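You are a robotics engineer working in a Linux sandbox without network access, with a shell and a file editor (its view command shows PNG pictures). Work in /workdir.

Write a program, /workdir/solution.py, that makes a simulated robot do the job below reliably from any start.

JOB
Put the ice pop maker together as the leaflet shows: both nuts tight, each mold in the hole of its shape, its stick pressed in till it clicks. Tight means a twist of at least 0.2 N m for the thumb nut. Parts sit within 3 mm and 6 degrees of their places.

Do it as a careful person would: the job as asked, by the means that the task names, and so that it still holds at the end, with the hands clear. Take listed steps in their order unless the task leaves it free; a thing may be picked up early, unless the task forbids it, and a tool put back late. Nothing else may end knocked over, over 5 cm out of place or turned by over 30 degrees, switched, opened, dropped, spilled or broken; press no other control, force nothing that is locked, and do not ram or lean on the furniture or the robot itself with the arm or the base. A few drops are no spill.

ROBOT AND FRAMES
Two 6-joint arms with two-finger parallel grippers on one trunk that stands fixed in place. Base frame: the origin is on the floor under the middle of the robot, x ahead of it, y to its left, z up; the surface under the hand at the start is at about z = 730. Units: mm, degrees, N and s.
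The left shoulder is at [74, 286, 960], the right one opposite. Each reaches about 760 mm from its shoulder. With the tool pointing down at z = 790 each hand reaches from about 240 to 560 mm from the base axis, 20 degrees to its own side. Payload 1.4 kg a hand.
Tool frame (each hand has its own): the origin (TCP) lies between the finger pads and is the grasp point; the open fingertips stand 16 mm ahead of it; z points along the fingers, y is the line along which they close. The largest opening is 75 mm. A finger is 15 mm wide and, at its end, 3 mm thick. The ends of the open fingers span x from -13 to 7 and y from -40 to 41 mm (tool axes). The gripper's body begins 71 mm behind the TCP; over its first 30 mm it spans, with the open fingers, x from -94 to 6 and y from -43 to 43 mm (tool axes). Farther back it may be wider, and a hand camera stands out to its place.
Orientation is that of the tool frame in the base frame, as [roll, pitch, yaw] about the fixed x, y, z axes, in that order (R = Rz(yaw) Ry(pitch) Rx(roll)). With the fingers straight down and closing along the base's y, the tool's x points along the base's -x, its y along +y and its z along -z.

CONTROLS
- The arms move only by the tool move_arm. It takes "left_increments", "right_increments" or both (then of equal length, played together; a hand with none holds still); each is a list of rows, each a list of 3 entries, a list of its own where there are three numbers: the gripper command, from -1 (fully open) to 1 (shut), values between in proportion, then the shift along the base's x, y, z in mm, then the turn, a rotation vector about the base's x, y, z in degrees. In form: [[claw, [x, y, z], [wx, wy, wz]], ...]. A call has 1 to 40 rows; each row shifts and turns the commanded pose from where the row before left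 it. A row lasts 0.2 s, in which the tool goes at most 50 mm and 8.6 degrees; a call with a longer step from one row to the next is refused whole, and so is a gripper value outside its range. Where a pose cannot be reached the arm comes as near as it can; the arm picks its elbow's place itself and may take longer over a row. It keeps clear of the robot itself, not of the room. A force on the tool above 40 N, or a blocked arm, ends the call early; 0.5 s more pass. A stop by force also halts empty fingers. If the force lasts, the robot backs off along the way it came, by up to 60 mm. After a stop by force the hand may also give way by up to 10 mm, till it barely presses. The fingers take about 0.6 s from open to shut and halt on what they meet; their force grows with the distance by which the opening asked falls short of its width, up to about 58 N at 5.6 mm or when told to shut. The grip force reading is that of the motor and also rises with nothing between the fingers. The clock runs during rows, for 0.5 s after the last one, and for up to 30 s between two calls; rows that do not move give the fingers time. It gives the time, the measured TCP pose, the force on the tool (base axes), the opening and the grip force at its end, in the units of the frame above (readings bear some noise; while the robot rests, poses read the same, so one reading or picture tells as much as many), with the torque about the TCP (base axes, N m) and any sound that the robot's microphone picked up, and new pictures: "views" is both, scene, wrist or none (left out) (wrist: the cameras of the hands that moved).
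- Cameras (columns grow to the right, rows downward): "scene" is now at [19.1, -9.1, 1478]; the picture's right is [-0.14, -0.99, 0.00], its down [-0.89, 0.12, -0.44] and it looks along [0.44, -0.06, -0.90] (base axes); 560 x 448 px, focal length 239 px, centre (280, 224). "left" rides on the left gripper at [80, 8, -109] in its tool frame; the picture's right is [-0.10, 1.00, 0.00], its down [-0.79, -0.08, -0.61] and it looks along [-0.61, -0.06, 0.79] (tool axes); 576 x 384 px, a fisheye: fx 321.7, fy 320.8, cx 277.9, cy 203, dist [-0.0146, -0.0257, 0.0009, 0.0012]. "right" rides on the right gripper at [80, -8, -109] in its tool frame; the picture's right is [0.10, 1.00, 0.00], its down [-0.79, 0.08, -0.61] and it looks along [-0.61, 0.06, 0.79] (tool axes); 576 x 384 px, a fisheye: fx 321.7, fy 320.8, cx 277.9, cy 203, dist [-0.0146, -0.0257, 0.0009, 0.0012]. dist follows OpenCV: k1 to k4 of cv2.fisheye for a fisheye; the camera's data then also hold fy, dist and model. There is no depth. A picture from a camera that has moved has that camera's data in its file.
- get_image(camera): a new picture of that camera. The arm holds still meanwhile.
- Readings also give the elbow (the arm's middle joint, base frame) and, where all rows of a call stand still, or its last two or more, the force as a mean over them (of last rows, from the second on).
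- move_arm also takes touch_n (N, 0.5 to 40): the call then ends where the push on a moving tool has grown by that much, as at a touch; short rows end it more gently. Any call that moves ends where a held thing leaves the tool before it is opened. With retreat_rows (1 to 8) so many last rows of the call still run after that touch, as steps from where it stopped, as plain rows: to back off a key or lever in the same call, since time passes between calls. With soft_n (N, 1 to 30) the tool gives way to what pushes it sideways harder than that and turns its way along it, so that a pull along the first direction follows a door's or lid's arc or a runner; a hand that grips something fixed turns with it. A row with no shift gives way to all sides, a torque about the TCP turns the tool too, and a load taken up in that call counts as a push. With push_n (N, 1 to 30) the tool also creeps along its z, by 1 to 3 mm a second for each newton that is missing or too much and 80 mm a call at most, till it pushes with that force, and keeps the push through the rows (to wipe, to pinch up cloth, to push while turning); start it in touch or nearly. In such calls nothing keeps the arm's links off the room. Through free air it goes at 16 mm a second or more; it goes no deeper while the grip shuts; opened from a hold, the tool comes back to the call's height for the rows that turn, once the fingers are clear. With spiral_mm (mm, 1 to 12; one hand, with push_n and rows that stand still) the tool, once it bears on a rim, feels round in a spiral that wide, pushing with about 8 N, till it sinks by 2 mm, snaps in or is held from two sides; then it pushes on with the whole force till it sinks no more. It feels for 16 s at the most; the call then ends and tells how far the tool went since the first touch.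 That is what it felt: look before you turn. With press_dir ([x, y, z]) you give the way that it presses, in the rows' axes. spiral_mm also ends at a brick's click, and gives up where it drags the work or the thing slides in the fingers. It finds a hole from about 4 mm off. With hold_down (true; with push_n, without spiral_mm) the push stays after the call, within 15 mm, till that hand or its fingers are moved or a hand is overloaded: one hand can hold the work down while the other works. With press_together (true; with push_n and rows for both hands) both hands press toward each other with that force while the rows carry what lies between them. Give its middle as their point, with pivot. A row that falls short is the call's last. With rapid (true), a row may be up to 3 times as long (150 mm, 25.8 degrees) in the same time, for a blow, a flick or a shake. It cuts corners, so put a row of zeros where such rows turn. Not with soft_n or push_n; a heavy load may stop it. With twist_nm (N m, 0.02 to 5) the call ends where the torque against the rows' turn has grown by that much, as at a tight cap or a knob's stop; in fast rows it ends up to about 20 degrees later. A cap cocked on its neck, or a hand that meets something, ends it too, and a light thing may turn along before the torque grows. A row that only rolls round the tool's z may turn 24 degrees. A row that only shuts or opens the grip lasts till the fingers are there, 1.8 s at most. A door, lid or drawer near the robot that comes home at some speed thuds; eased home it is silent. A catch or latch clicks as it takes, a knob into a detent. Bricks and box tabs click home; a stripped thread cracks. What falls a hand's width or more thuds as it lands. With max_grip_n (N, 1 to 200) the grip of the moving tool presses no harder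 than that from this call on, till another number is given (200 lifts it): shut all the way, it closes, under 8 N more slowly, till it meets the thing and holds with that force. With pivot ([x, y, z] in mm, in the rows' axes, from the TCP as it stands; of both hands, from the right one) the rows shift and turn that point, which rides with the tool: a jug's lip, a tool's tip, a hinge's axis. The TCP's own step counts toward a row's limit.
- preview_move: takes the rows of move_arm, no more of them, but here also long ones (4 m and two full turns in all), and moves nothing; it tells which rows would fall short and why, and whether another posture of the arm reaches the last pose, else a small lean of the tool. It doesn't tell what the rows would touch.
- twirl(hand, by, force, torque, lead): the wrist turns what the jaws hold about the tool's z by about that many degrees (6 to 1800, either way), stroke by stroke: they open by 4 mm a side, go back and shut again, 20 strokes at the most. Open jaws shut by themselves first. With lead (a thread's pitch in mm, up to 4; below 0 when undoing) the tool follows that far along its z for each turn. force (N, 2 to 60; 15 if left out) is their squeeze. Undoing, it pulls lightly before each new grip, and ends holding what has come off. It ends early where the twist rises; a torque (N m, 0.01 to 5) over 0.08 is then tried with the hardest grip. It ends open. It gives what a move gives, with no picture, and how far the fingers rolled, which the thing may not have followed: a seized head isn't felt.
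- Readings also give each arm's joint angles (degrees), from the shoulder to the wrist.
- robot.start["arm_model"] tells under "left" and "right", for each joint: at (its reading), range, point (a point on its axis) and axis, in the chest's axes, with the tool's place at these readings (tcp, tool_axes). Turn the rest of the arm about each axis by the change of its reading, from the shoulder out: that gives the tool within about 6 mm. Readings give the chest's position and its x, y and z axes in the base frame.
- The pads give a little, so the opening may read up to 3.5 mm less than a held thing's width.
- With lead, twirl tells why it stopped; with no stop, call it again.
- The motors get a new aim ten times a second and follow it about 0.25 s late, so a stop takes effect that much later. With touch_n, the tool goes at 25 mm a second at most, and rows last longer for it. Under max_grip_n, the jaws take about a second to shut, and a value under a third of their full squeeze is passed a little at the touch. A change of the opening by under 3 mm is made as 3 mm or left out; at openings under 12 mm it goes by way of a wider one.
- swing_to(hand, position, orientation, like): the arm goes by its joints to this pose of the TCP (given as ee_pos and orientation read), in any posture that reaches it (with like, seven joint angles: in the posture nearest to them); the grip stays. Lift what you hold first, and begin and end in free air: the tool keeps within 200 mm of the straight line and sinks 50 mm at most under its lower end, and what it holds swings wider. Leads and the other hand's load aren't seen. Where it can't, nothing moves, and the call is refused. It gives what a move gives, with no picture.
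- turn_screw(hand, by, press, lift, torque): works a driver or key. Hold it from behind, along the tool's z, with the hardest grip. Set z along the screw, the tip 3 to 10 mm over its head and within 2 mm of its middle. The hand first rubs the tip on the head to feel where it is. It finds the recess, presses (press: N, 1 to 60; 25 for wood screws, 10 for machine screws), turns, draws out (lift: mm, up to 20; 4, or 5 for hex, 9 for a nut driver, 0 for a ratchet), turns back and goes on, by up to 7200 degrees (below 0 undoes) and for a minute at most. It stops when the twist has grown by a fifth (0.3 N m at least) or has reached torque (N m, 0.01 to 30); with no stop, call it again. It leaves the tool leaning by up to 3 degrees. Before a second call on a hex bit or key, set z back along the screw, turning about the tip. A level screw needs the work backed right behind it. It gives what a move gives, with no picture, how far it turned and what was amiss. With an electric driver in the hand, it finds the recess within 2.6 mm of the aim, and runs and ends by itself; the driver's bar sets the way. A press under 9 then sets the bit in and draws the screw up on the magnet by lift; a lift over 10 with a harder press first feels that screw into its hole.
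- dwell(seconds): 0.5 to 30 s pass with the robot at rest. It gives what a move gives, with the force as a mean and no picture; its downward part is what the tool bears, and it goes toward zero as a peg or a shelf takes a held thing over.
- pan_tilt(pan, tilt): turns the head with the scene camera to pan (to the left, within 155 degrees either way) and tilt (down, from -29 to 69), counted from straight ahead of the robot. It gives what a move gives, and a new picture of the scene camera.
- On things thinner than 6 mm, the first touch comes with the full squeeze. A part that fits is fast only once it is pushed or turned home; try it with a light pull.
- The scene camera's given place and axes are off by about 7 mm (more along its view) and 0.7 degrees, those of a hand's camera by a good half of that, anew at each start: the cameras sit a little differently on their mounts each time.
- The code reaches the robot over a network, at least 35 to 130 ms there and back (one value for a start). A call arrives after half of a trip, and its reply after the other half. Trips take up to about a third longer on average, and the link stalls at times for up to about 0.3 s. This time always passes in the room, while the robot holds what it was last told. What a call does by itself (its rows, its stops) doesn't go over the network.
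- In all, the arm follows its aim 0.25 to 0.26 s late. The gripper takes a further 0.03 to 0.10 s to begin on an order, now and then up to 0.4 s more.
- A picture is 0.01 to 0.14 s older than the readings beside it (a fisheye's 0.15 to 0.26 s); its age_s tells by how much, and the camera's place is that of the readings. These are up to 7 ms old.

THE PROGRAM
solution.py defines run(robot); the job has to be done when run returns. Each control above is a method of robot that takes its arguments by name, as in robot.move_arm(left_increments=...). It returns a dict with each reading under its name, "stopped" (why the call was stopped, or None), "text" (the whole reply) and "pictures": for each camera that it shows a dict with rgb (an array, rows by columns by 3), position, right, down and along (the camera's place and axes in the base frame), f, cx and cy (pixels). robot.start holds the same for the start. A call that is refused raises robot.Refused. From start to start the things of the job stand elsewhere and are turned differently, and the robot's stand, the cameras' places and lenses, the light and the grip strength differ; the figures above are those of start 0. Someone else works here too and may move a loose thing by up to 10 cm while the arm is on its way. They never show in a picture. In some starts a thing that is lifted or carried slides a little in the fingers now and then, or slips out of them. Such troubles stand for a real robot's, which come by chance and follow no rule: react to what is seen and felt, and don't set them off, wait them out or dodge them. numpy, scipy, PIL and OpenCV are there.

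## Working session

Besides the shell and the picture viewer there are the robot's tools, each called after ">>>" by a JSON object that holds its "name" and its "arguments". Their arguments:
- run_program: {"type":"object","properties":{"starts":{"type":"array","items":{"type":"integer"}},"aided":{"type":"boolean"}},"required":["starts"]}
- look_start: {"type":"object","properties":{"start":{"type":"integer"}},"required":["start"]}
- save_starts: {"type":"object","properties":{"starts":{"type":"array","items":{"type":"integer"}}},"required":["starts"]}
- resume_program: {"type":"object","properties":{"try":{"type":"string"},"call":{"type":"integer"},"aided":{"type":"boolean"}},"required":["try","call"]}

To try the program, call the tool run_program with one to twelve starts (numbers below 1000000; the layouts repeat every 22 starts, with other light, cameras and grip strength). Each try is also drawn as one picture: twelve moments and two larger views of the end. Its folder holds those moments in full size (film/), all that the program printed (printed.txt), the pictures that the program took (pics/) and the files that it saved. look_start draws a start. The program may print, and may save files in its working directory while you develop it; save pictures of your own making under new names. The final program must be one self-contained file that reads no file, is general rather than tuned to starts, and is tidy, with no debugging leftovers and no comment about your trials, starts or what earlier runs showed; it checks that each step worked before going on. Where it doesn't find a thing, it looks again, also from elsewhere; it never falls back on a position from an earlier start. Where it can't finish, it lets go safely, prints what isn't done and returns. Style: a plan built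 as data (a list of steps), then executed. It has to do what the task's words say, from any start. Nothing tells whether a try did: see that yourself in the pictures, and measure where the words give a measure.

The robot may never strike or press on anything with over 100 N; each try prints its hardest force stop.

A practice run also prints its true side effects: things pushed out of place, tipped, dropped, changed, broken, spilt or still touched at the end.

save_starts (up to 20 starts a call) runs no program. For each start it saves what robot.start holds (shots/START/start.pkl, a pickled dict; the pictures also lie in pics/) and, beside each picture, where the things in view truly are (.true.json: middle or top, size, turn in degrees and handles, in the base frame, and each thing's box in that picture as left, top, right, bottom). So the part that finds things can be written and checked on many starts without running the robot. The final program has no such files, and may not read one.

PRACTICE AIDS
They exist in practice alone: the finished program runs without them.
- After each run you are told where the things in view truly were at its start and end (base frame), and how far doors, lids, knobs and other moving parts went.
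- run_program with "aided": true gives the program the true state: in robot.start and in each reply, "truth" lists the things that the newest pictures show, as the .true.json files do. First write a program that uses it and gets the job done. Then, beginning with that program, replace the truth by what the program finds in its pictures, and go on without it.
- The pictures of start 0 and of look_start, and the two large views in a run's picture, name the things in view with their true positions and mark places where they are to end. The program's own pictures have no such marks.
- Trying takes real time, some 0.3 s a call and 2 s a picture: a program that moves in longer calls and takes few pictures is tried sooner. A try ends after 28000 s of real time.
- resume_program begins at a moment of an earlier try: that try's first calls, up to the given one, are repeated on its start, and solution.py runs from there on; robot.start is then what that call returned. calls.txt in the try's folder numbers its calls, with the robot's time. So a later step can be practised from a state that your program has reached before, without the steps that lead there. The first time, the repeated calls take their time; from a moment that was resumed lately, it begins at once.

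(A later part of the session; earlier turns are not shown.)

View /workdir/runs/002_start1/pics/000_scene.png

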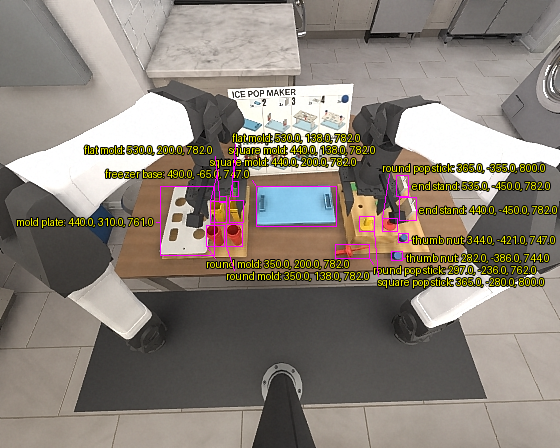

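```bash
mkdir -p /workdir/dev /workdir/v; cd /workdir; cat > dev/mont.py <<'E'
import pickle,cv2,numpy as np,json,sys
ims=[]
for s in range(20):
    d=pickle.load(open(f'shots/{s}/start.pkl','rb'))
    im=d['pictures']['scene']['rgb'][60:320,100:480]
    im=cv2.resize(im,None,fx=2,fy=2,interpolation=cv2.INTER_CUBIC)[...,::-1].copy()
    cv2.putText(im,str(s),(5,25),0,1,(0,255,255),2)
    ims.append(im)
for k in range(0,20,4):
    cv2.imwrite(f'v/m{k//4}.png',np.vstack([np.hstack(ims[k:k+2]),np.hstack(ims[k+2:k+4])]))
for s in range(20):
    T={}
    for c in ('scene','left','right'):
        for t in json.load(open(f'shots/{s}/pics/000_{c}.true.json'))['things']:
            T[(t['name'],tuple(t['centre']))]=t
    print('---',s)
    for k in sorted(T):
        t=T[k]
        if 'mold' in t['name'] and t['name'] not in('mold plate',) and s>1 and t['tilt']==0 and t['centre'][1] in (138,200) : continue
        print('  ',t['name'],t['centre'],t['size'],t['yaw'],t['tilt'])
E
python3 dev/mont.py
```

```text
--- 0
   end stand [390.0, -450.0, 782.0] [12.0, 56.0, 88.0] -90.0 0
   end stand [485.0, -450.0, 782.0] [12.0, 56.0, 88.0] -90.0 0
   flat mold [480.0, 138.0, 782.0] [56.0, 34.0, 89.0] 0.0 0
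   flat mold [480.0, 200.0, 782.0] [56.0, 34.0, 89.0] 0.0 0
   freezer base [440.0, -65.0, 747.0] [280.0, 160.0, 35.0] -90.0 0
   mold plate [390.0, 310.0, 761.0] [272.0, 154.0, 23.0] 0.0 0
   round mold [300.0, 138.0, 782.0] [46.0, 46.0, 89.0] 0.0 0
   round mold [300.0, 200.0, 782.0] [46.0, 46.0, 89.0] 0.0 0
   round pop stick [243.0, -398.0, 761.0] [42.0, 42.0, 108.0] -180.0 116
   round pop stick [397.0, -408.0, 762.0] [42.0, 42.0, 108.0] -39.0 107
   square mold [390.0, 138.0, 782.0] [44.0, 44.0, 89.0] 0.0 0
   square mold [390.0, 200.0, 782.0] [44.0, 44.0, 89.0] 0.0 0
   square pop stick [200.0, -249.0, 753.0] [40.0, 40.0, 108.0] 176.0 108
   square pop stick [465.0, -355.0, 800.0] [40.0, 40.0, 108.0] -90.0 0
   thumb nut [247.0, -303.0, 747.0] [27.0, 27.0, 19.0] -158.0 0
   thumb nut [253.0, -460.0, 747.0] [27.0, 27.0, 19.0] -173.0 0
--- 1
   end stand [440.0, -450.0, 782.0] [12.0, 56.0, 88.0] -90.0 0
   end stand [535.0, -450.0, 782.0] [12.0, 56.0, 88.0] -90.0 0
   flat mold [530.0, 138.0, 782.0] [56.0, 34.0, 89.0] 0.0 0
   flat mold [530.0, 200.0, 782.0] [56.0, 34.0, 89.0] 0.0 0
   freezer base [490.0, -65.0, 747.0] [280.0, 160.0, 35.0] -90.0 0
   mold plate [440.0, 310.0, 761.0] [272.0, 154.0, 23.0] 0.0 0
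   round mold [350.0, 138.0, 782.0] [46.0, 46.0, 89.0] 0.0 0
   round mold [350.0, 200.0, 782.0] [46.0, 46.0, 89.0] 0.0 0
   round pop stick [297.0, -236.0, 762.0] [42.0, 42.0, 108.0] 90.0 119
   round pop stick [365.0, -355.0, 800.0] [42.0, 42.0, 108.0] -90.0 0
   square mold [440.0, 138.0, 782.0] [44.0, 44.0, 89.0] 0.0 0
   square mold [440.0, 200.0, 782.0] [44.0, 44.0, 89.0] 0.0 0
   square pop stick [365.0, -280.0, 800.0] [40.0, 40.0, 108.0] -90.0 0
   square pop stick [515.0, -355.0, 800.0] [40.0, 40.0, 108.0] -90.0 0
   thumb nut [282.0, -386.0, 744.0] [27.0, 27.0, 19.0] -65.0 20
   thumb nut [344.0, -421.0, 747.0] [27.0, 27.0, 19.0] 93.0 0
--- 2
   end stand [440.0, -450.0, 782.0] [12.0, 56.0, 88.0] -90.0 0
   end stand [535.0, -450.0, 782.0] [12.0, 56.0, 88.0] -90.0 0
   freezer base [490.0, -65.0, 747.0] [280.0, 160.0, 35.0] -90.0 0
   mold plate [440.0, 310.0, 761.0] [272.0, 154.0, 23.0] 0.0 0
   round pop stick [365.0, -355.0, 800.0] [42.0, 42.0, 108.0] -90.0 0
   round pop stick [440.0, -280.0, 800.0] [42.0, 42.0, 108.0] -90.0 0
   square mold [453.0, 124.0, 782.0] [44.0, 44.0, 89.0] 109.0 0
   square pop stick [279.0, -252.0, 752.0] [40.0, 40.0, 108.0] -149.0 105
   square pop stick [515.0, -355.0, 800.0] [40.0, 40.0, 108.0] -90.0 0
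   thumb nut [308.0, -341.0, 747.0] [27.0, 27.0, 19.0] 151.0 0
   thumb nut [317.0, -444.0, 747.0] [27.0, 27.0, 19.0] -65.0 0
--- 3
   end stand [540.0, -450.0, 782.0] [12.0, 56.0, 88.0] -90.0 0
   end stand [635.0, -450.0, 782.0] [12.0, 56.0, 88.0] -90.0 0
   freezer base [562.0, -61.0, 747.0] [280.0, 160.0, 35.0] -88.0 0
   mold plate [540.0, 310.0, 761.0] [272.0, 154.0, 23.0] 0.0 0
   round mold [427.0, 118.0, 782.0] [46.0, 46.0, 89.0] -92.0 0
   round pop stick [465.0, -355.0, 800.0] [42.0, 42.0, 108.0] -90.0 0
   round pop stick [470.0, -440.0, 762.0] [42.0, 42.0, 108.0] 83.0 107
   square pop stick [358.0, -275.0, 753.0] [40.0, 40.0, 108.0] 175.0 108
   square pop stick [615.0, -355.0, 800.0] [40.0, 40.0, 108.0] -90.0 0
   thumb nut [383.0, -475.0, 744.0] [27.0, 27.0, 19.0] 150.0 21
   thumb nut [414.0, -338.0, 747.0] [27.0, 27.0, 19.0] 18.0 0
--- 4
   end stand [490.0, -400.0, 782.0] [12.0, 56.0, 88.0] -90.0 0
   end stand [585.0, -400.0, 782.0] [12.0, 56.0, 88.0] -90.0 0
   flat mold [580.0, 188.0, 782.0] [56.0, 34.0, 89.0] 0.0 0
   flat mold [580.0, 250.0, 782.0] [56.0, 34.0, 89.0] 0.0 0
   flat pop stick [565.0, -230.0, 800.0] [52.0, 30.0, 108.0] -90.0 0
   freezer base [540.0, -15.0, 747.0] [280.0, 160.0, 35.0] -90.0 0
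   mold plate [490.0, 360.0, 761.0] [272.0, 154.0, 23.0] 0.0 0
   round mold [354.0, 176.0, 782.0] [46.0, 46.0, 89.0] -19.0 0
   round mold [400.0, 250.0, 782.0] [46.0, 46.0, 89.0] 0.0 0
   round pop stick [314.0, -329.0, 754.0] [42.0, 42.0, 108.0] -171.0 110
   round pop stick [490.0, -230.0, 800.0] [42.0, 42.0, 108.0] -90.0 0
   square mold [470.0, 166.0, 782.0] [44.0, 44.0, 89.0] -105.0 0
   square mold [490.0, 250.0, 782.0] [44.0, 44.0, 89.0] 0.0 0
   square pop stick [362.0, -424.0, 760.0] [40.0, 40.0, 108.0] 52.0 105
   square pop stick [565.0, -305.0, 800.0] [40.0, 40.0, 108.0] -90.0 0
   thumb nut [335.0, -214.0, 744.0] [27.0, 27.0, 19.0] -165.0 24
--- 5
   end stand [390.0, -400.0, 782.0] [12.0, 56.0, 88.0] -90.0 0
   end stand [485.0, -400.0, 782.0] [12.0, 56.0, 88.0] -90.0 0
   flat mold [480.0, 188.0, 782.0] [56.0, 34.0, 89.0] 0.0 0
   flat mold [480.0, 250.0, 782.0] [56.0, 34.0, 89.0] 0.0 0
   freezer base [440.0, -15.0, 747.0] [280.0, 160.0, 35.0] -90.0 0
   mold plate [390.0, 360.0, 761.0] [272.0, 154.0, 23.0] 0.0 0
   round mold [294.0, 167.0, 782.0] [46.0, 46.0, 89.0] 41.0 0
   round mold [300.0, 250.0, 782.0] [46.0, 46.0, 89.0] 0.0 0
   round pop stick [328.0, -446.0, 762.0] [42.0, 42.0, 108.0] -63.0 119
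   round pop stick [390.0, -230.0, 800.0] [42.0, 42.0, 108.0] -90.0 0
   square mold [370.0, 166.0, 782.0] [44.0, 44.0, 89.0] 11.0 0
   square mold [390.0, 250.0, 782.0] [44.0, 44.0, 89.0] 0.0 0
   square pop stick [315.0, -230.0, 800.0] [40.0, 40.0, 108.0] -90.0 0
   square pop stick [465.0, -305.0, 800.0] [40.0, 40.0, 108.0] -90.0 0
   thumb nut [235.0, -310.0, 744.0] [27.0, 27.0, 19.0] -105.0 23
   thumb nut [239.0, -371.0, 745.0] [27.0, 27.0, 19.0] -49.0 33
--- 6
   end stand [440.0, -450.0, 782.0] [12.0, 56.0, 88.0] -90.0 0
   end stand [535.0, -450.0, 782.0] [12.0, 56.0, 88.0] -90.0 0
   freezer base [469.0, -59.0, 747.0] [280.0, 160.0, 35.0] -90.0 0
   mold plate [440.0, 310.0, 761.0] [272.0, 154.0, 23.0] 0.0 0
   round mold [313.0, 128.0, 782.0] [46.0, 46.0, 89.0] -172.0 0
   round pop stick [299.0, -279.0, 762.0] [42.0, 42.0, 108.0] -121.0 119
   round pop stick [440.0, -280.0, 800.0] [42.0, 42.0, 108.0] -90.0 0
   square pop stick [365.0, -280.0, 800.0] [40.0, 40.0, 108.0] -90.0 0
   square pop stick [515.0, -355.0, 800.0] [40.0, 40.0, 108.0] -90.0 0
   thumb nut [316.0, -377.0, 747.0] [27.0, 27.0, 19.0] -85.0 0
   thumb nut [360.0, -480.0, 747.0] [27.0, 27.0, 19.0] -23.0 0
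--- 7
   end stand [440.0, -550.0, 782.0] [12.0, 56.0, 88.0] -90.0 0
   end stand [535.0, -550.0, 782.0] [12.0, 56.0, 88.0] -90.0 0
   flat mold [530.0, 38.0, 782.0] [56.0, 34.0, 89.0] 0.0 0
   flat mold [530.0, 100.0, 782.0] [56.0, 34.0, 89.0] 0.0 0
   freezer base [465.0, -161.0, 747.0] [280.0, 160.0, 35.0] -88.0 0
   mold plate [440.0, 210.0, 761.0] [272.0, 154.0, 23.0] 0.0 0
   round mold [316.0, 29.0, 782.0] [46.0, 46.0, 89.0] 154.0 0
   round mold [350.0, 100.0, 782.0] [46.0, 46.0, 89.0] 0.0 0
   round pop stick [271.0, -493.0, 754.0] [42.0, 42.0, 108.0] 131.0 107
   round pop stick [440.0, -380.0, 800.0] [42.0, 42.0, 108.0] -90.0 0
   square mold [440.0, 38.0, 782.0] [44.0, 44.0, 89.0] 0.0 0
   square mold [440.0, 100.0, 782.0] [44.0, 44.0, 89.0] 0.0 0
   square pop stick [365.0, -380.0, 800.0] [40.0, 40.0, 108.0] -90.0 0
   square pop stick [446.0, -499.0, 760.0] [40.0, 40.0, 108.0] 125.0 105
   thumb nut [325.0, -580.0, 747.0] [27.0, 27.0, 19.0] -90.0 0
   thumb nut [377.0, -581.0, 747.0] [27.0, 27.0, 19.0] -161.0 0
--- 8
   end stand [440.0, -350.0, 782.0] [12.0, 56.0, 88.0] -90.0 0
   end stand [535.0, -350.0, 782.0] [12.0, 56.0, 88.0] -90.0 0
   flat mold [530.0, 238.0, 782.0] [56.0, 34.0, 89.0] 0.0 0
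   flat mold [530.0, 300.0, 782.0] [56.0, 34.0, 89.0] 0.0 0
   flat pop stick [272.0, -248.0, 750.0] [52.0, 30.0, 108.0] 17.0 99
   freezer base [490.0, 35.0, 747.0] [280.0, 160.0, 35.0] -90.0 0
   mold plate [440.0, 410.0, 761.0] [272.0, 154.0, 23.0] 0.0 0
   round mold [350.0, 238.0, 782.0] [46.0, 46.0, 89.0] 0.0 0
   round mold [350.0, 300.0, 782.0] [46.0, 46.0, 89.0] 0.0 0
   round pop stick [365.0, -255.0, 800.0] [42.0, 42.0, 108.0] -90.0 0
   round pop stick [440.0, -180.0, 800.0] [42.0, 42.0, 108.0] -90.0 0
   square mold [421.0, 220.0, 782.0] [44.0, 44.0, 89.0] -73.0 0
   square mold [440.0, 300.0, 782.0] [44.0, 44.0, 89.0] 0.0 0
   square pop stick [281.0, -170.0, 752.0] [40.0, 40.0, 108.0] 132.0 105
   thumb nut [353.0, -359.0, 747.0] [27.0, 27.0, 19.0] -146.0 0
   thumb nut [436.0, -310.0, 747.0] [27.0, 27.0, 19.0] 97.0 0
--- 9
   end stand [490.0, -450.0, 782.0] [12.0, 56.0, 88.0] -90.0 0
   end stand [585.0, -450.0, 782.0] [12.0, 56.0, 88.0] -90.0 0
   freezer base [540.0, -65.0, 747.0] [280.0, 160.0, 35.0] -90.0 0
   mold plate [490.0, 310.0, 761.0] [272.0, 154.0, 23.0] 0.0 0
   round pop stick [433.0, -393.0, 762.0] [42.0, 42.0, 108.0] 34.0 107
   round pop stick [490.0, -280.0, 800.0] [42.0, 42.0, 108.0] -90.0 0
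   square mold [470.0, 126.0, 782.0] [44.0, 44.0, 89.0] -178.0 0
   square pop stick [415.0, -280.0, 800.0] [40.0, 40.0, 108.0] -90.0 0
   square pop stick [565.0, -355.0, 800.0] [40.0, 40.0, 108.0] -90.0 0
   thumb nut [334.0, -319.0, 744.0] [27.0, 27.0, 19.0] -8.0 22
   thumb nut [366.0, -272.0, 747.0] [27.0, 27.0, 19.0] 84.0 0
--- 10
   end stand [390.0, -450.0, 782.0] [12.0, 56.0, 88.0] -90.0 0
   end stand [485.0, -450.0, 782.0] [12.0, 56.0, 88.0] -90.0 0
   freezer base [440.0, -65.0, 747.0] [280.0, 160.0, 35.0] -90.0 0
   mold plate [390.0, 310.0, 761.0] [272.0, 154.0, 23.0] 0.0 0
   round pop stick [315.0, -355.0, 800.0] [42.0, 42.0, 108.0] -90.0 0
   round pop stick [390.0, -280.0, 800.0] [42.0, 42.0, 108.0] -90.0 0
   square pop stick [315.0, -280.0, 800.0] [40.0, 40.0, 108.0] -90.0 0
   square pop stick [467.0, -402.0, 760.0] [40.0, 40.0, 108.0] -32.0 105
   thumb nut [260.0, -410.0, 747.0] [27.0, 27.0, 19.0] 58.0 0
   thumb nut [324.0, -456.0, 747.0] [27.0, 27.0, 19.0] 147.0 0
--- 11
   end stand [490.0, -350.0, 782.0] [12.0, 56.0, 88.0] -90.0 0
   end stand [585.0, -350.0, 782.0] [12.0, 56.0, 88.0] -90.0 0
   flat mold [580.0, 238.0, 782.0] [56.0, 34.0, 89.0] 0.0 0
   flat mold [580.0, 300.0, 782.0] [56.0, 34.0, 89.0] 0.0 0
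   freezer base [540.0, 35.0, 747.0] [280.0, 160.0, 35.0] -90.0 0
   mold plate [490.0, 410.0, 761.0] [272.0, 154.0, 23.0] 0.0 0
   round mold [400.0, 238.0, 782.0] [46.0, 46.0, 89.0] 0.0 0
   round mold [400.0, 300.0, 782.0] [46.0, 46.0, 89.0] 0.0 0
   round pop stick [465.0, -295.0, 762.0] [42.0, 42.0, 108.0] 177.0 107
   round pop stick [490.0, -180.0, 800.0] [42.0, 42.0, 108.0] -90.0 0
   square mold [490.0, 300.0, 782.0] [44.0, 44.0, 89.0] 0.0 0
   square mold [492.0, 219.0, 782.0] [44.0, 44.0, 89.0] -98.0 0
   square pop stick [415.0, -180.0, 800.0] [40.0, 40.0, 108.0] -90.0 0
   square pop stick [565.0, -255.0, 800.0] [40.0, 40.0, 108.0] -90.0 0
   thumb nut [332.0, -377.0, 744.0] [27.0, 27.0, 19.0] 115.0 20
   thumb nut [353.0, -279.0, 747.0] [27.0, 27.0, 19.0] -140.0 0
--- 12
   end stand [390.0, -550.0, 782.0] [12.0, 56.0, 88.0] -90.0 0
   end stand [485.0, -550.0, 782.0] [12.0, 56.0, 88.0] -90.0 0
   flat mold [480.0, 38.0, 782.0] [56.0, 34.0, 89.0] 0.0 0
   flat mold [480.0, 100.0, 782.0] [56.0, 34.0, 89.0] 0.0 0
   freezer base [440.0, -165.0, 747.0] [280.0, 160.0, 35.0] -90.0 0
   mold plate [390.0, 210.0, 761.0] [272.0, 154.0, 23.0] 0.0 0
   round mold [300.0, 38.0, 782.0] [46.0, 46.0, 89.0] 0.0 0
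   round mold [300.0, 100.0, 782.0] [46.0, 46.0, 89.0] 0.0 0
   round pop stick [231.0, -511.0, 754.0] [42.0, 42.0, 108.0] -170.0 107
   round pop stick [390.0, -380.0, 800.0] [42.0, 42.0, 108.0] -90.0 0
   square mold [390.0, 38.0, 782.0] [44.0, 44.0, 89.0] 0.0 0
   square mold [390.0, 100.0, 782.0] [44.0, 44.0, 89.0] 0.0 0
   square pop stick [315.0, -380.0, 800.0] [40.0, 40.0, 108.0] -90.0 0
   square pop stick [465.0, -455.0, 800.0] [40.0, 40.0, 108.0] -90.0 0
   thumb nut [275.0, -580.0, 747.0] [27.0, 27.0, 19.0] -90.0 0
   thumb nut [315.0, -520.0, 747.0] [27.0, 27.0, 19.0] -90.0 0
--- 13
   end stand [490.0, -450.0, 782.0] [12.0, 56.0, 88.0] -90.0 0
   end stand [585.0, -450.0, 782.0] [12.0, 56.0, 88.0] -90.0 0
   flat mold [578.0, 141.0, 782.0] [56.0, 34.0, 89.0] 0.0 0
   flat mold [578.0, 203.0, 782.0] [56.0, 34.0, 89.0] 0.0 0
   freezer base [540.0, -65.0, 747.0] [280.0, 160.0, 35.0] -90.0 0
   mold plate [487.0, 313.0, 761.0] [272.0, 154.0, 23.0] 0.0 0
   round mold [398.0, 202.0, 782.0] [46.0, 46.0, 89.0] 0.0 0
   round mold [423.0, 130.0, 782.0] [46.0, 46.0, 89.0] -105.0 0
   round pop stick [294.0, -244.0, 754.0] [42.0, 42.0, 108.0] -166.0 110
   round pop stick [490.0, -280.0, 800.0] [42.0, 42.0, 108.0] -90.0 0
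   square mold [488.0, 141.0, 782.0] [44.0, 44.0, 89.0] 0.0 0
   square mold [488.0, 203.0, 782.0] [44.0, 44.0, 89.0] 0.0 0
   square pop stick [315.0, -313.0, 753.0] [40.0, 40.0, 108.0] 154.0 108
   square pop stick [565.0, -355.0, 800.0] [40.0, 40.0, 108.0] -90.0 0
   thumb nut [376.0, -408.0, 747.0] [27.0, 27.0, 19.0] -139.0 0
   thumb nut [427.0, -479.0, 747.0] [27.0, 27.0, 19.0] 95.0 0
--- 14
   end stand [440.0, -350.0, 782.0] [12.0, 56.0, 88.0] -90.0 0
   end stand [535.0, -350.0, 782.0] [12.0, 56.0, 88.0] -90.0 0
   flat mold [530.0, 238.0, 782.0] [56.0, 34.0, 89.0] 0.0 0
   flat mold [530.0, 300.0, 782.0] [56.0, 34.0, 89.0] 0.0 0
   freezer base [490.0, 35.0, 747.0] [280.0, 160.0, 35.0] -90.0 0
   mold plate [440.0, 410.0, 761.0] [272.0, 154.0, 23.0] 0.0 0
   round mold [350.0, 238.0, 782.0] [46.0, 46.0, 89.0] 0.0 0
   round mold [350.0, 300.0, 782.0] [46.0, 46.0, 89.0] 0.0 0
   round pop stick [299.0, -229.0, 762.0] [42.0, 42.0, 108.0] 80.0 107
   round pop stick [436.0, -185.0, 762.0] [42.0, 42.0, 108.0] -70.0 107
   square mold [440.0, 238.0, 782.0] [44.0, 44.0, 89.0] 0.0 0
   square mold [440.0, 300.0, 782.0] [44.0, 44.0, 89.0] 0.0 0
   square pop stick [276.0, -115.0, 753.0] [40.0, 40.0, 108.0] 123.0 109
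   square pop stick [515.0, -255.0, 800.0] [40.0, 40.0, 108.0] -90.0 0
   thumb nut [297.0, -347.0, 747.0] [27.0, 27.0, 19.0] 44.0 0
   thumb nut [365.0, -320.0, 747.0] [27.0, 27.0, 19.0] -90.0 0
--- 15
   end stand [390.0, -550.0, 782.0] [12.0, 56.0, 88.0] -90.0 0
   end stand [485.0, -550.0, 782.0] [12.0, 56.0, 88.0] -90.0 0
   flat mold [480.0, 38.0, 782.0] [56.0, 34.0, 89.0] 0.0 0
   flat mold [480.0, 100.0, 782.0] [56.0, 34.0, 89.0] 0.0 0
   freezer base [440.0, -165.0, 747.0] [280.0, 160.0, 35.0] -90.0 0
   mold plate [390.0, 210.0, 761.0] [272.0, 154.0, 23.0] 0.0 0
   round mold [300.0, 38.0, 782.0] [46.0, 46.0, 89.0] 0.0 0
   round mold [300.0, 100.0, 782.0] [46.0, 46.0, 89.0] 0.0 0
   round pop stick [273.0, -447.0, 799.0] [42.0, 42.0, 108.0] -84.0 5
   round pop stick [390.0, -380.0, 800.0] [42.0, 42.0, 108.0] -90.0 0
   square mold [390.0, 38.0, 782.0] [44.0, 44.0, 89.0] 0.0 0
   square mold [390.0, 100.0, 782.0] [44.0, 44.0, 89.0] 0.0 0
   square pop stick [315.0, -380.0, 800.0] [40.0, 40.0, 108.0] -90.0 0
   square pop stick [465.0, -455.0, 800.0] [40.0, 40.0, 108.0] -90.0 0
   thumb nut [231.0, -571.0, 739.0] [27.0, 27.0, 19.0] -3.0 0
   thumb nut [300.0, -582.0, 747.0] [27.0, 27.0, 19.0] -97.0 0
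--- 16
   end stand [490.0, -550.0, 782.0] [12.0, 56.0, 88.0] -90.0 0
   end stand [585.0, -550.0, 782.0] [12.0, 56.0, 88.0] -90.0 0
   flat mold [580.0, 38.0, 782.0] [56.0, 34.0, 89.0] 0.0 0
   flat mold [580.0, 100.0, 782.0] [56.0, 34.0, 89.0] 0.0 0
   freezer base [540.0, -165.0, 747.0] [280.0, 160.0, 35.0] -90.0 0
   mold plate [490.0, 210.0, 761.0] [272.0, 154.0, 23.0] 0.0 0
   round mold [400.0, 38.0, 782.0] [46.0, 46.0, 89.0] 0.0 0
   round mold [400.0, 100.0, 782.0] [46.0, 46.0, 89.0] 0.0 0
   round pop stick [415.0, -455.0, 800.0] [42.0, 42.0, 108.0] -90.0 0
   round pop stick [490.0, -380.0, 800.0] [42.0, 42.0, 108.0] -90.0 0
   square mold [490.0, 38.0, 782.0] [44.0, 44.0, 89.0] 0.0 0
   square mold [490.0, 100.0, 782.0] [44.0, 44.0, 89.0] 0.0 0
   square pop stick [358.0, -388.0, 760.0] [40.0, 40.0, 108.0] -113.0 105
   square pop stick [561.0, -499.0, 760.0] [40.0, 40.0, 108.0] -39.0 105
   thumb nut [360.0, -550.0, 747.0] [27.0, 27.0, 19.0] 152.0 0
   thumb nut [419.0, -582.0, 747.0] [27.0, 27.0, 19.0] 50.0 0
--- 17
   end stand [340.0, -400.0, 782.0] [12.0, 56.0, 88.0] -90.0 0
   end stand [435.0, -400.0, 782.0] [12.0, 56.0, 88.0] -90.0 0
   flat mold [430.0, 188.0, 782.0] [56.0, 34.0, 89.0] 0.0 0
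   flat mold [430.0, 250.0, 782.0] [56.0, 34.0, 89.0] 0.0 0
   freezer base [390.0, -15.0, 747.0] [280.0, 160.0, 35.0] -90.0 0
   mold plate [340.0, 360.0, 761.0] [272.0, 154.0, 23.0] 0.0 0
   round mold [206.0, 182.0, 782.0] [46.0, 46.0, 89.0] 32.0 0
   round mold [250.0, 250.0, 782.0] [46.0, 46.0, 89.0] 0.0 0
   round pop stick [205.0, -284.0, 762.0] [42.0, 42.0, 108.0] 77.0 107
   round pop stick [340.0, -230.0, 800.0] [42.0, 42.0, 108.0] -90.0 0
   square mold [340.0, 188.0, 782.0] [44.0, 44.0, 89.0] 0.0 0
   square mold [340.0, 250.0, 782.0] [44.0, 44.0, 89.0] 0.0 0
   square pop stick [199.0, -210.0, 761.0] [40.0, 40.0, 108.0] -151.0 117
   square pop stick [409.0, -348.0, 760.0] [40.0, 40.0, 108.0] -35.0 105
   thumb nut [186.0, -394.0, 744.0] [27.0, 27.0, 19.0] 47.0 25
   thumb nut [256.0, -417.0, 747.0] [27.0, 27.0, 19.0] -141.0 0
--- 18
   end stand [390.0, -400.0, 782.0] [12.0, 56.0, 88.0] -90.0 0
   end stand [485.0, -400.0, 782.0] [12.0, 56.0, 88.0] -90.0 0
   flat mold [480.0, 188.0, 782.0] [56.0, 34.0, 89.0] 0.0 0
   flat mold [480.0, 250.0, 782.0] [56.0, 34.0, 89.0] 0.0 0
   freezer base [440.0, -15.0, 747.0] [280.0, 160.0, 35.0] -90.0 0
   mold plate [390.0, 360.0, 761.0] [272.0, 154.0, 23.0] 0.0 0
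   round mold [300.0, 250.0, 782.0] [46.0, 46.0, 89.0] 0.0 0
   round mold [331.0, 176.0, 782.0] [46.0, 46.0, 89.0] -91.0 0
   round pop stick [246.0, -223.0, 762.0] [42.0, 42.0, 108.0] -119.0 119
   round pop stick [272.0, -290.0, 799.0] [42.0, 42.0, 108.0] -131.0 4
   square mold [390.0, 188.0, 782.0] [44.0, 44.0, 89.0] 0.0 0
   square mold [390.0, 250.0, 782.0] [44.0, 44.0, 89.0] 0.0 0
   square pop stick [257.0, -374.0, 760.0] [40.0, 40.0, 108.0] -83.0 105
   square pop stick [465.0, -305.0, 800.0] [40.0, 40.0, 108.0] -90.0 0
   thumb nut [315.0, -370.0, 747.0] [27.0, 27.0, 19.0] -90.0 0
   thumb nut [324.0, -421.0, 747.0] [27.0, 27.0, 19.0] 177.0 0
--- 19
   end stand [490.0, -400.0, 782.0] [12.0, 56.0, 88.0] -90.0 0
   end stand [585.0, -400.0, 782.0] [12.0, 56.0, 88.0] -90.0 0
   flat mold [580.0, 188.0, 782.0] [56.0, 34.0, 89.0] 0.0 0
   flat mold [580.0, 250.0, 782.0] [56.0, 34.0, 89.0] 0.0 0
   freezer base [540.0, -15.0, 747.0] [280.0, 160.0, 35.0] -90.0 0
   mold plate [490.0, 360.0, 761.0] [272.0, 154.0, 23.0] 0.0 0
   round mold [362.0, 187.0, 782.0] [46.0, 46.0, 89.0] -98.0 0
   round mold [400.0, 250.0, 782.0] [46.0, 46.0, 89.0] 0.0 0
   round pop stick [445.0, -357.0, 762.0] [42.0, 42.0, 108.0] -112.0 107
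   round pop stick [490.0, -230.0, 800.0] [42.0, 42.0, 108.0] -90.0 0
   square mold [490.0, 188.0, 782.0] [44.0, 44.0, 89.0] 0.0 0
   square mold [490.0, 250.0, 782.0] [44.0, 44.0, 89.0] 0.0 0
   square pop stick [360.0, -205.0, 760.0] [40.0, 40.0, 108.0] -92.0 105
   square pop stick [565.0, -305.0, 800.0] [40.0, 40.0, 108.0] -90.0 0
   thumb nut [334.0, -254.0, 744.0] [27.0, 27.0, 19.0] -161.0 22
   thumb nut [422.0, -421.0, 747.0] [27.0, 27.0, 19.0] 78.0 0
```

View /workdir/v/m0.png

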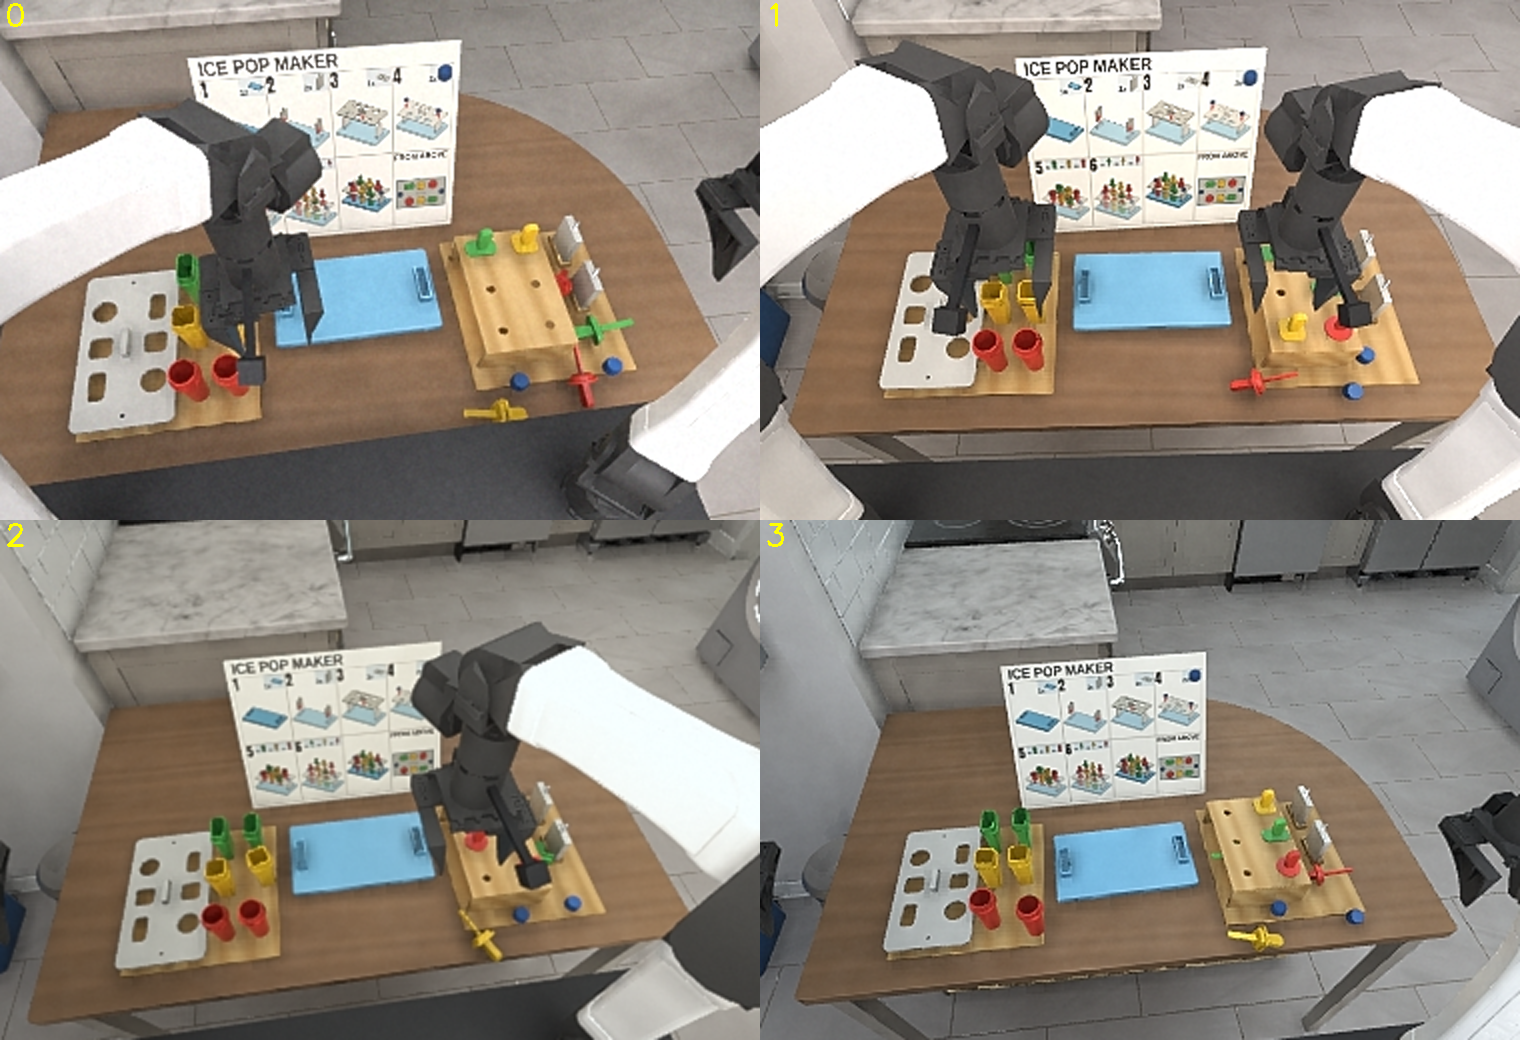

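View /workdir/v/m1.png

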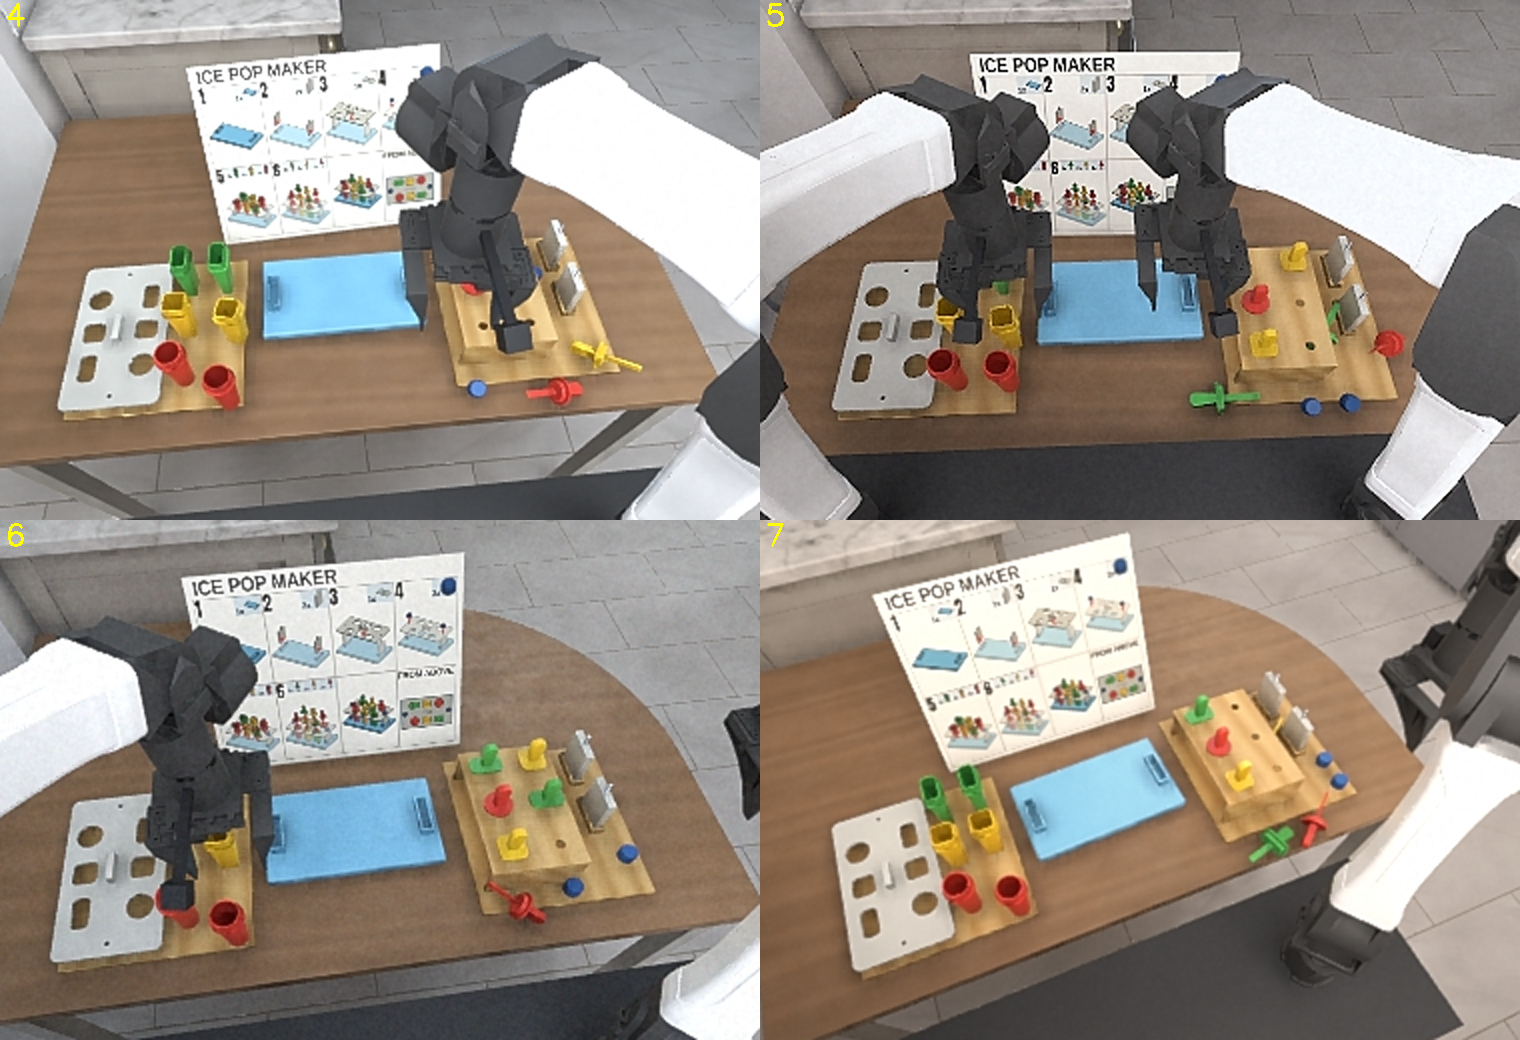

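View /workdir/v/m2.png

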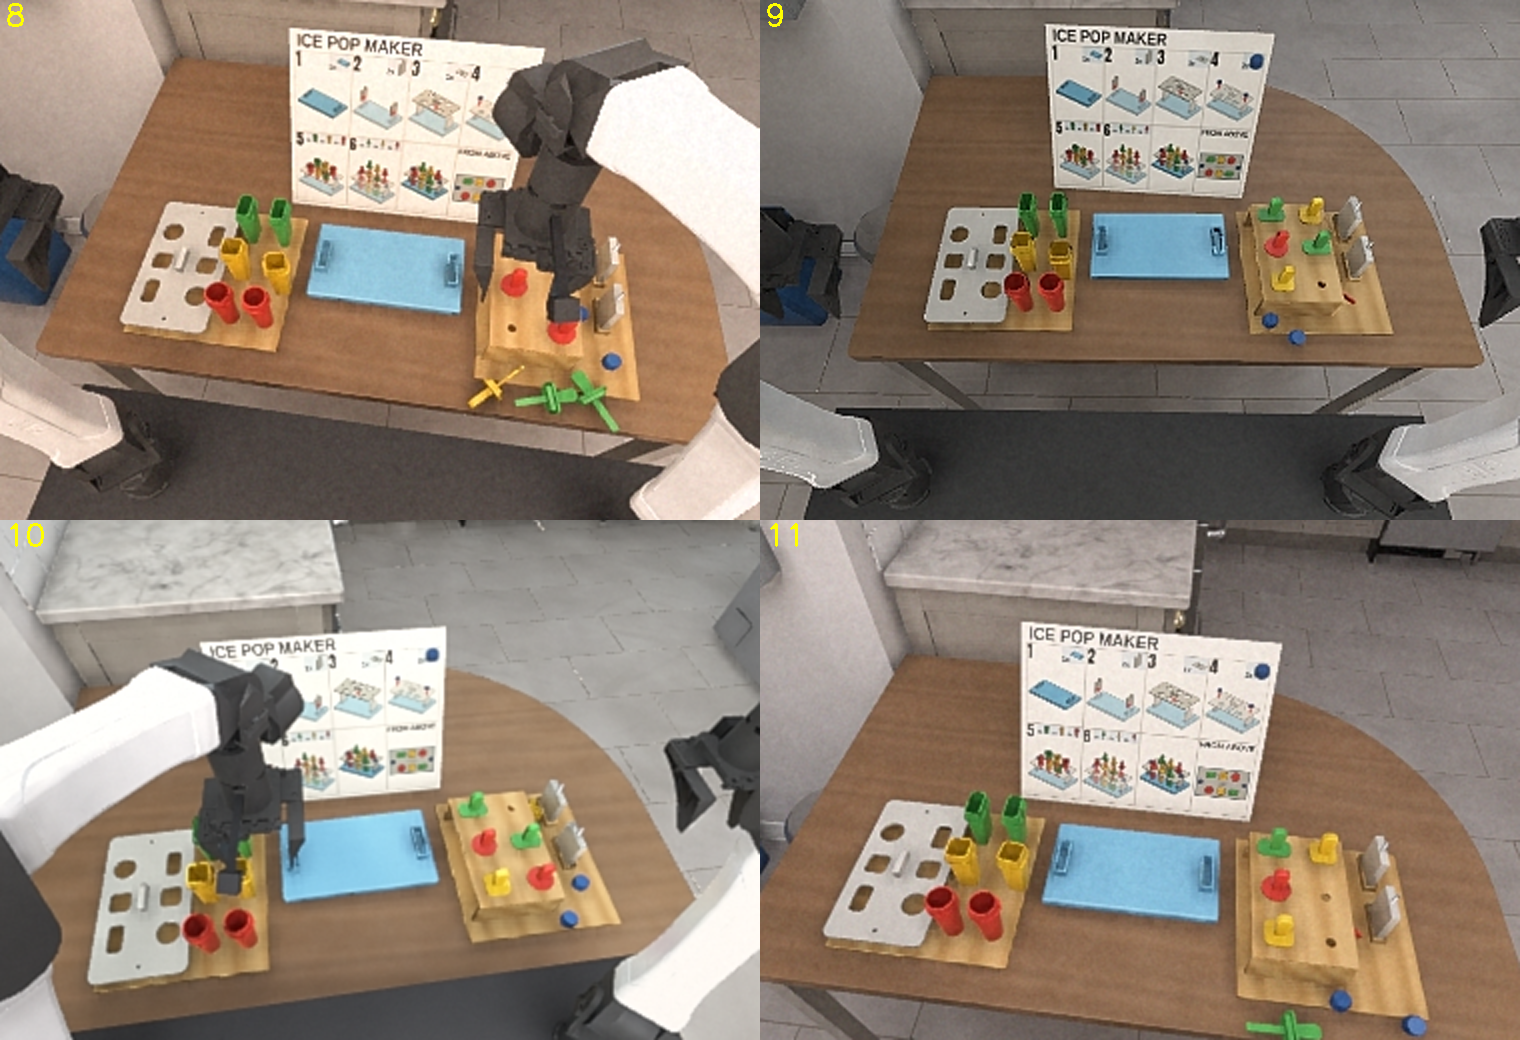

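View /workdir/v/m3.png

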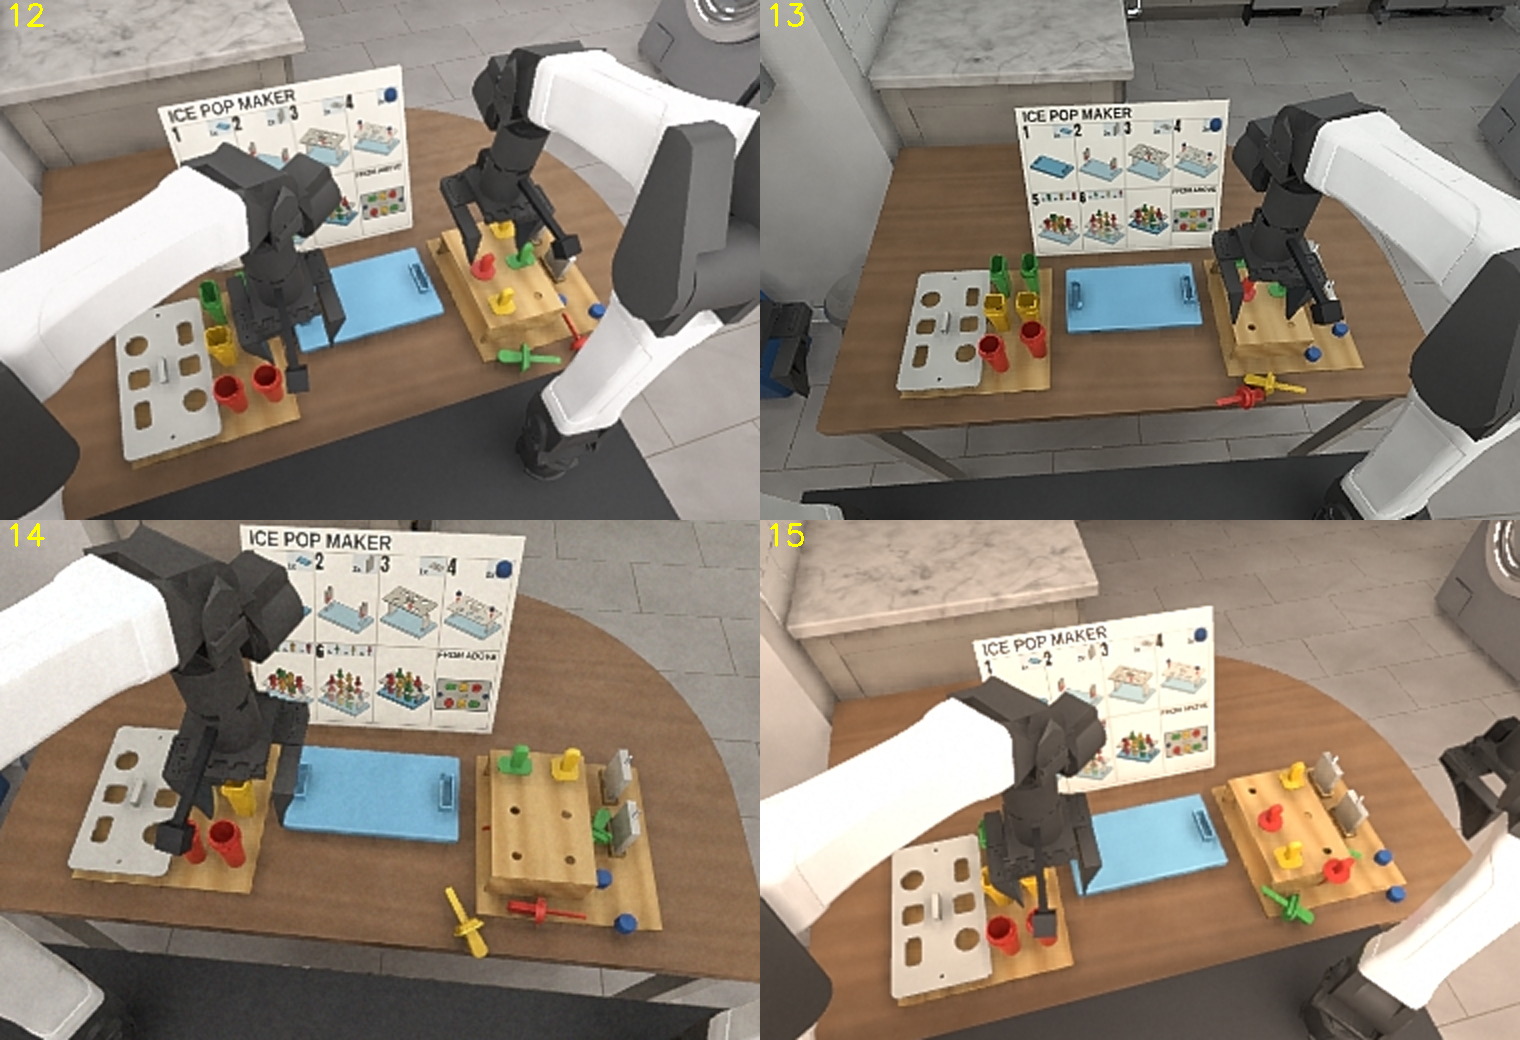

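View /workdir/v/m4.png

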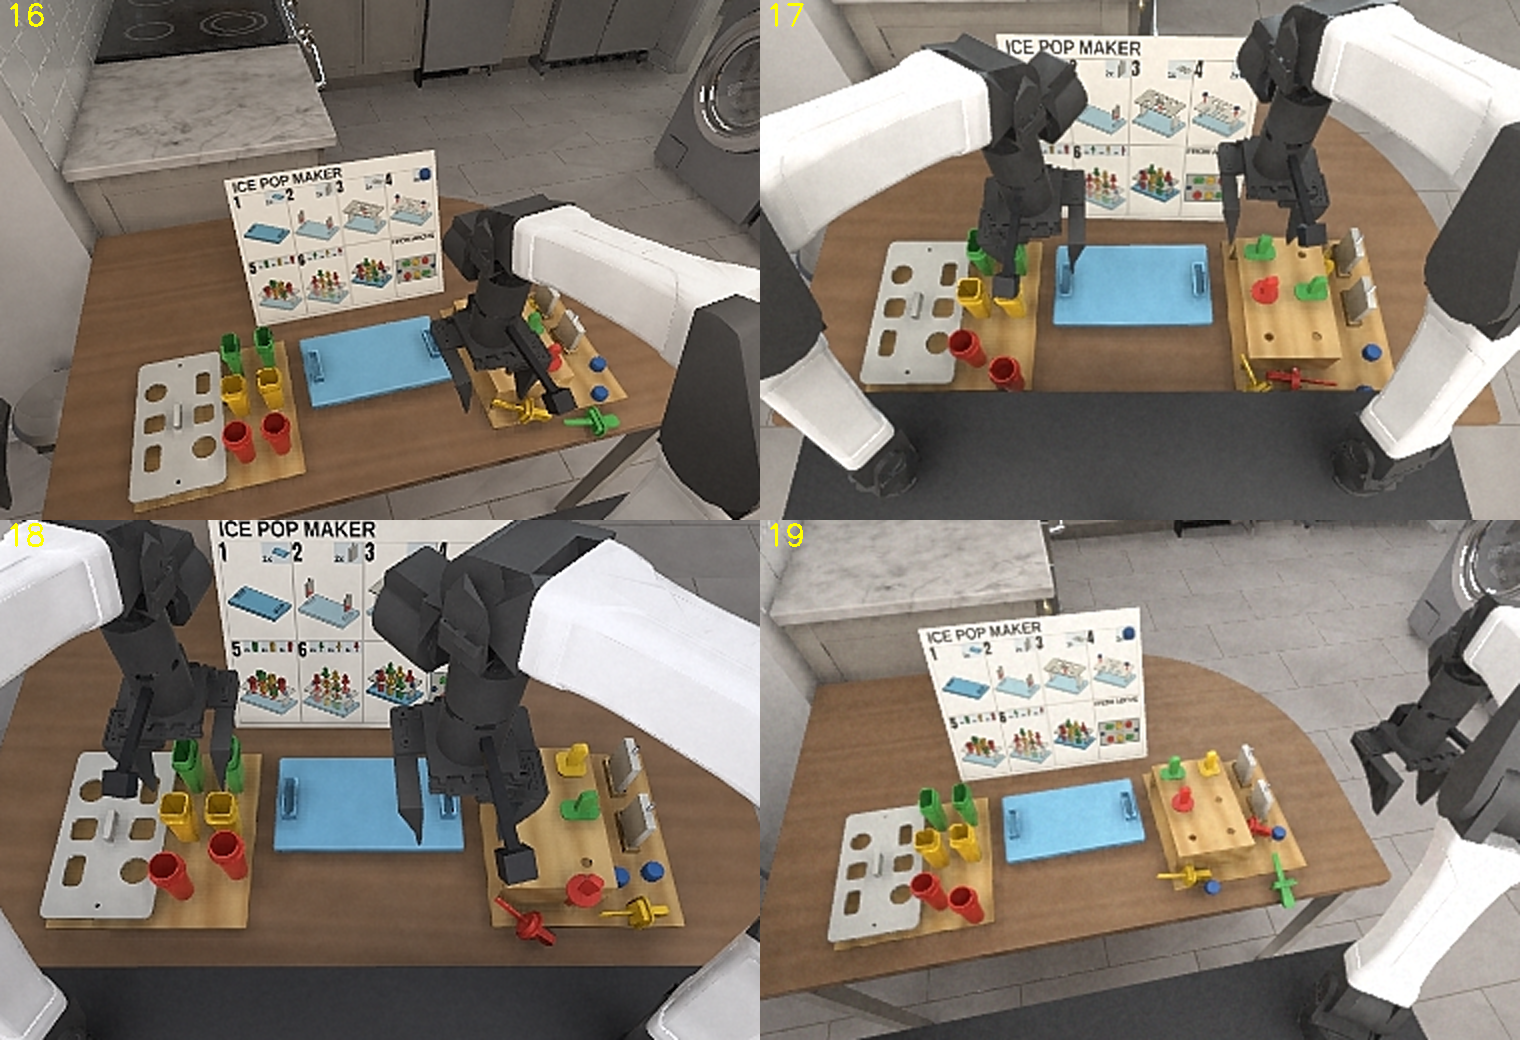

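>>> {"name": "save_starts", "arguments": {"starts": [20,21,22,23]}}

```text
shots/20: start.pkl, pics/000_scene.true.json, pics/000_right.true.json, pics/000_left.true.json
shots/21: start.pkl, pics/000_scene.true.json, pics/000_right.true.json, pics/000_left.true.json
shots/22: start.pkl, pics/000_scene.true.json, pics/000_right.true.json, pics/000_left.true.json
shots/23: start.pkl, pics/000_scene.true.json, pics/000_right.true.json, pics/000_left.true.json
```

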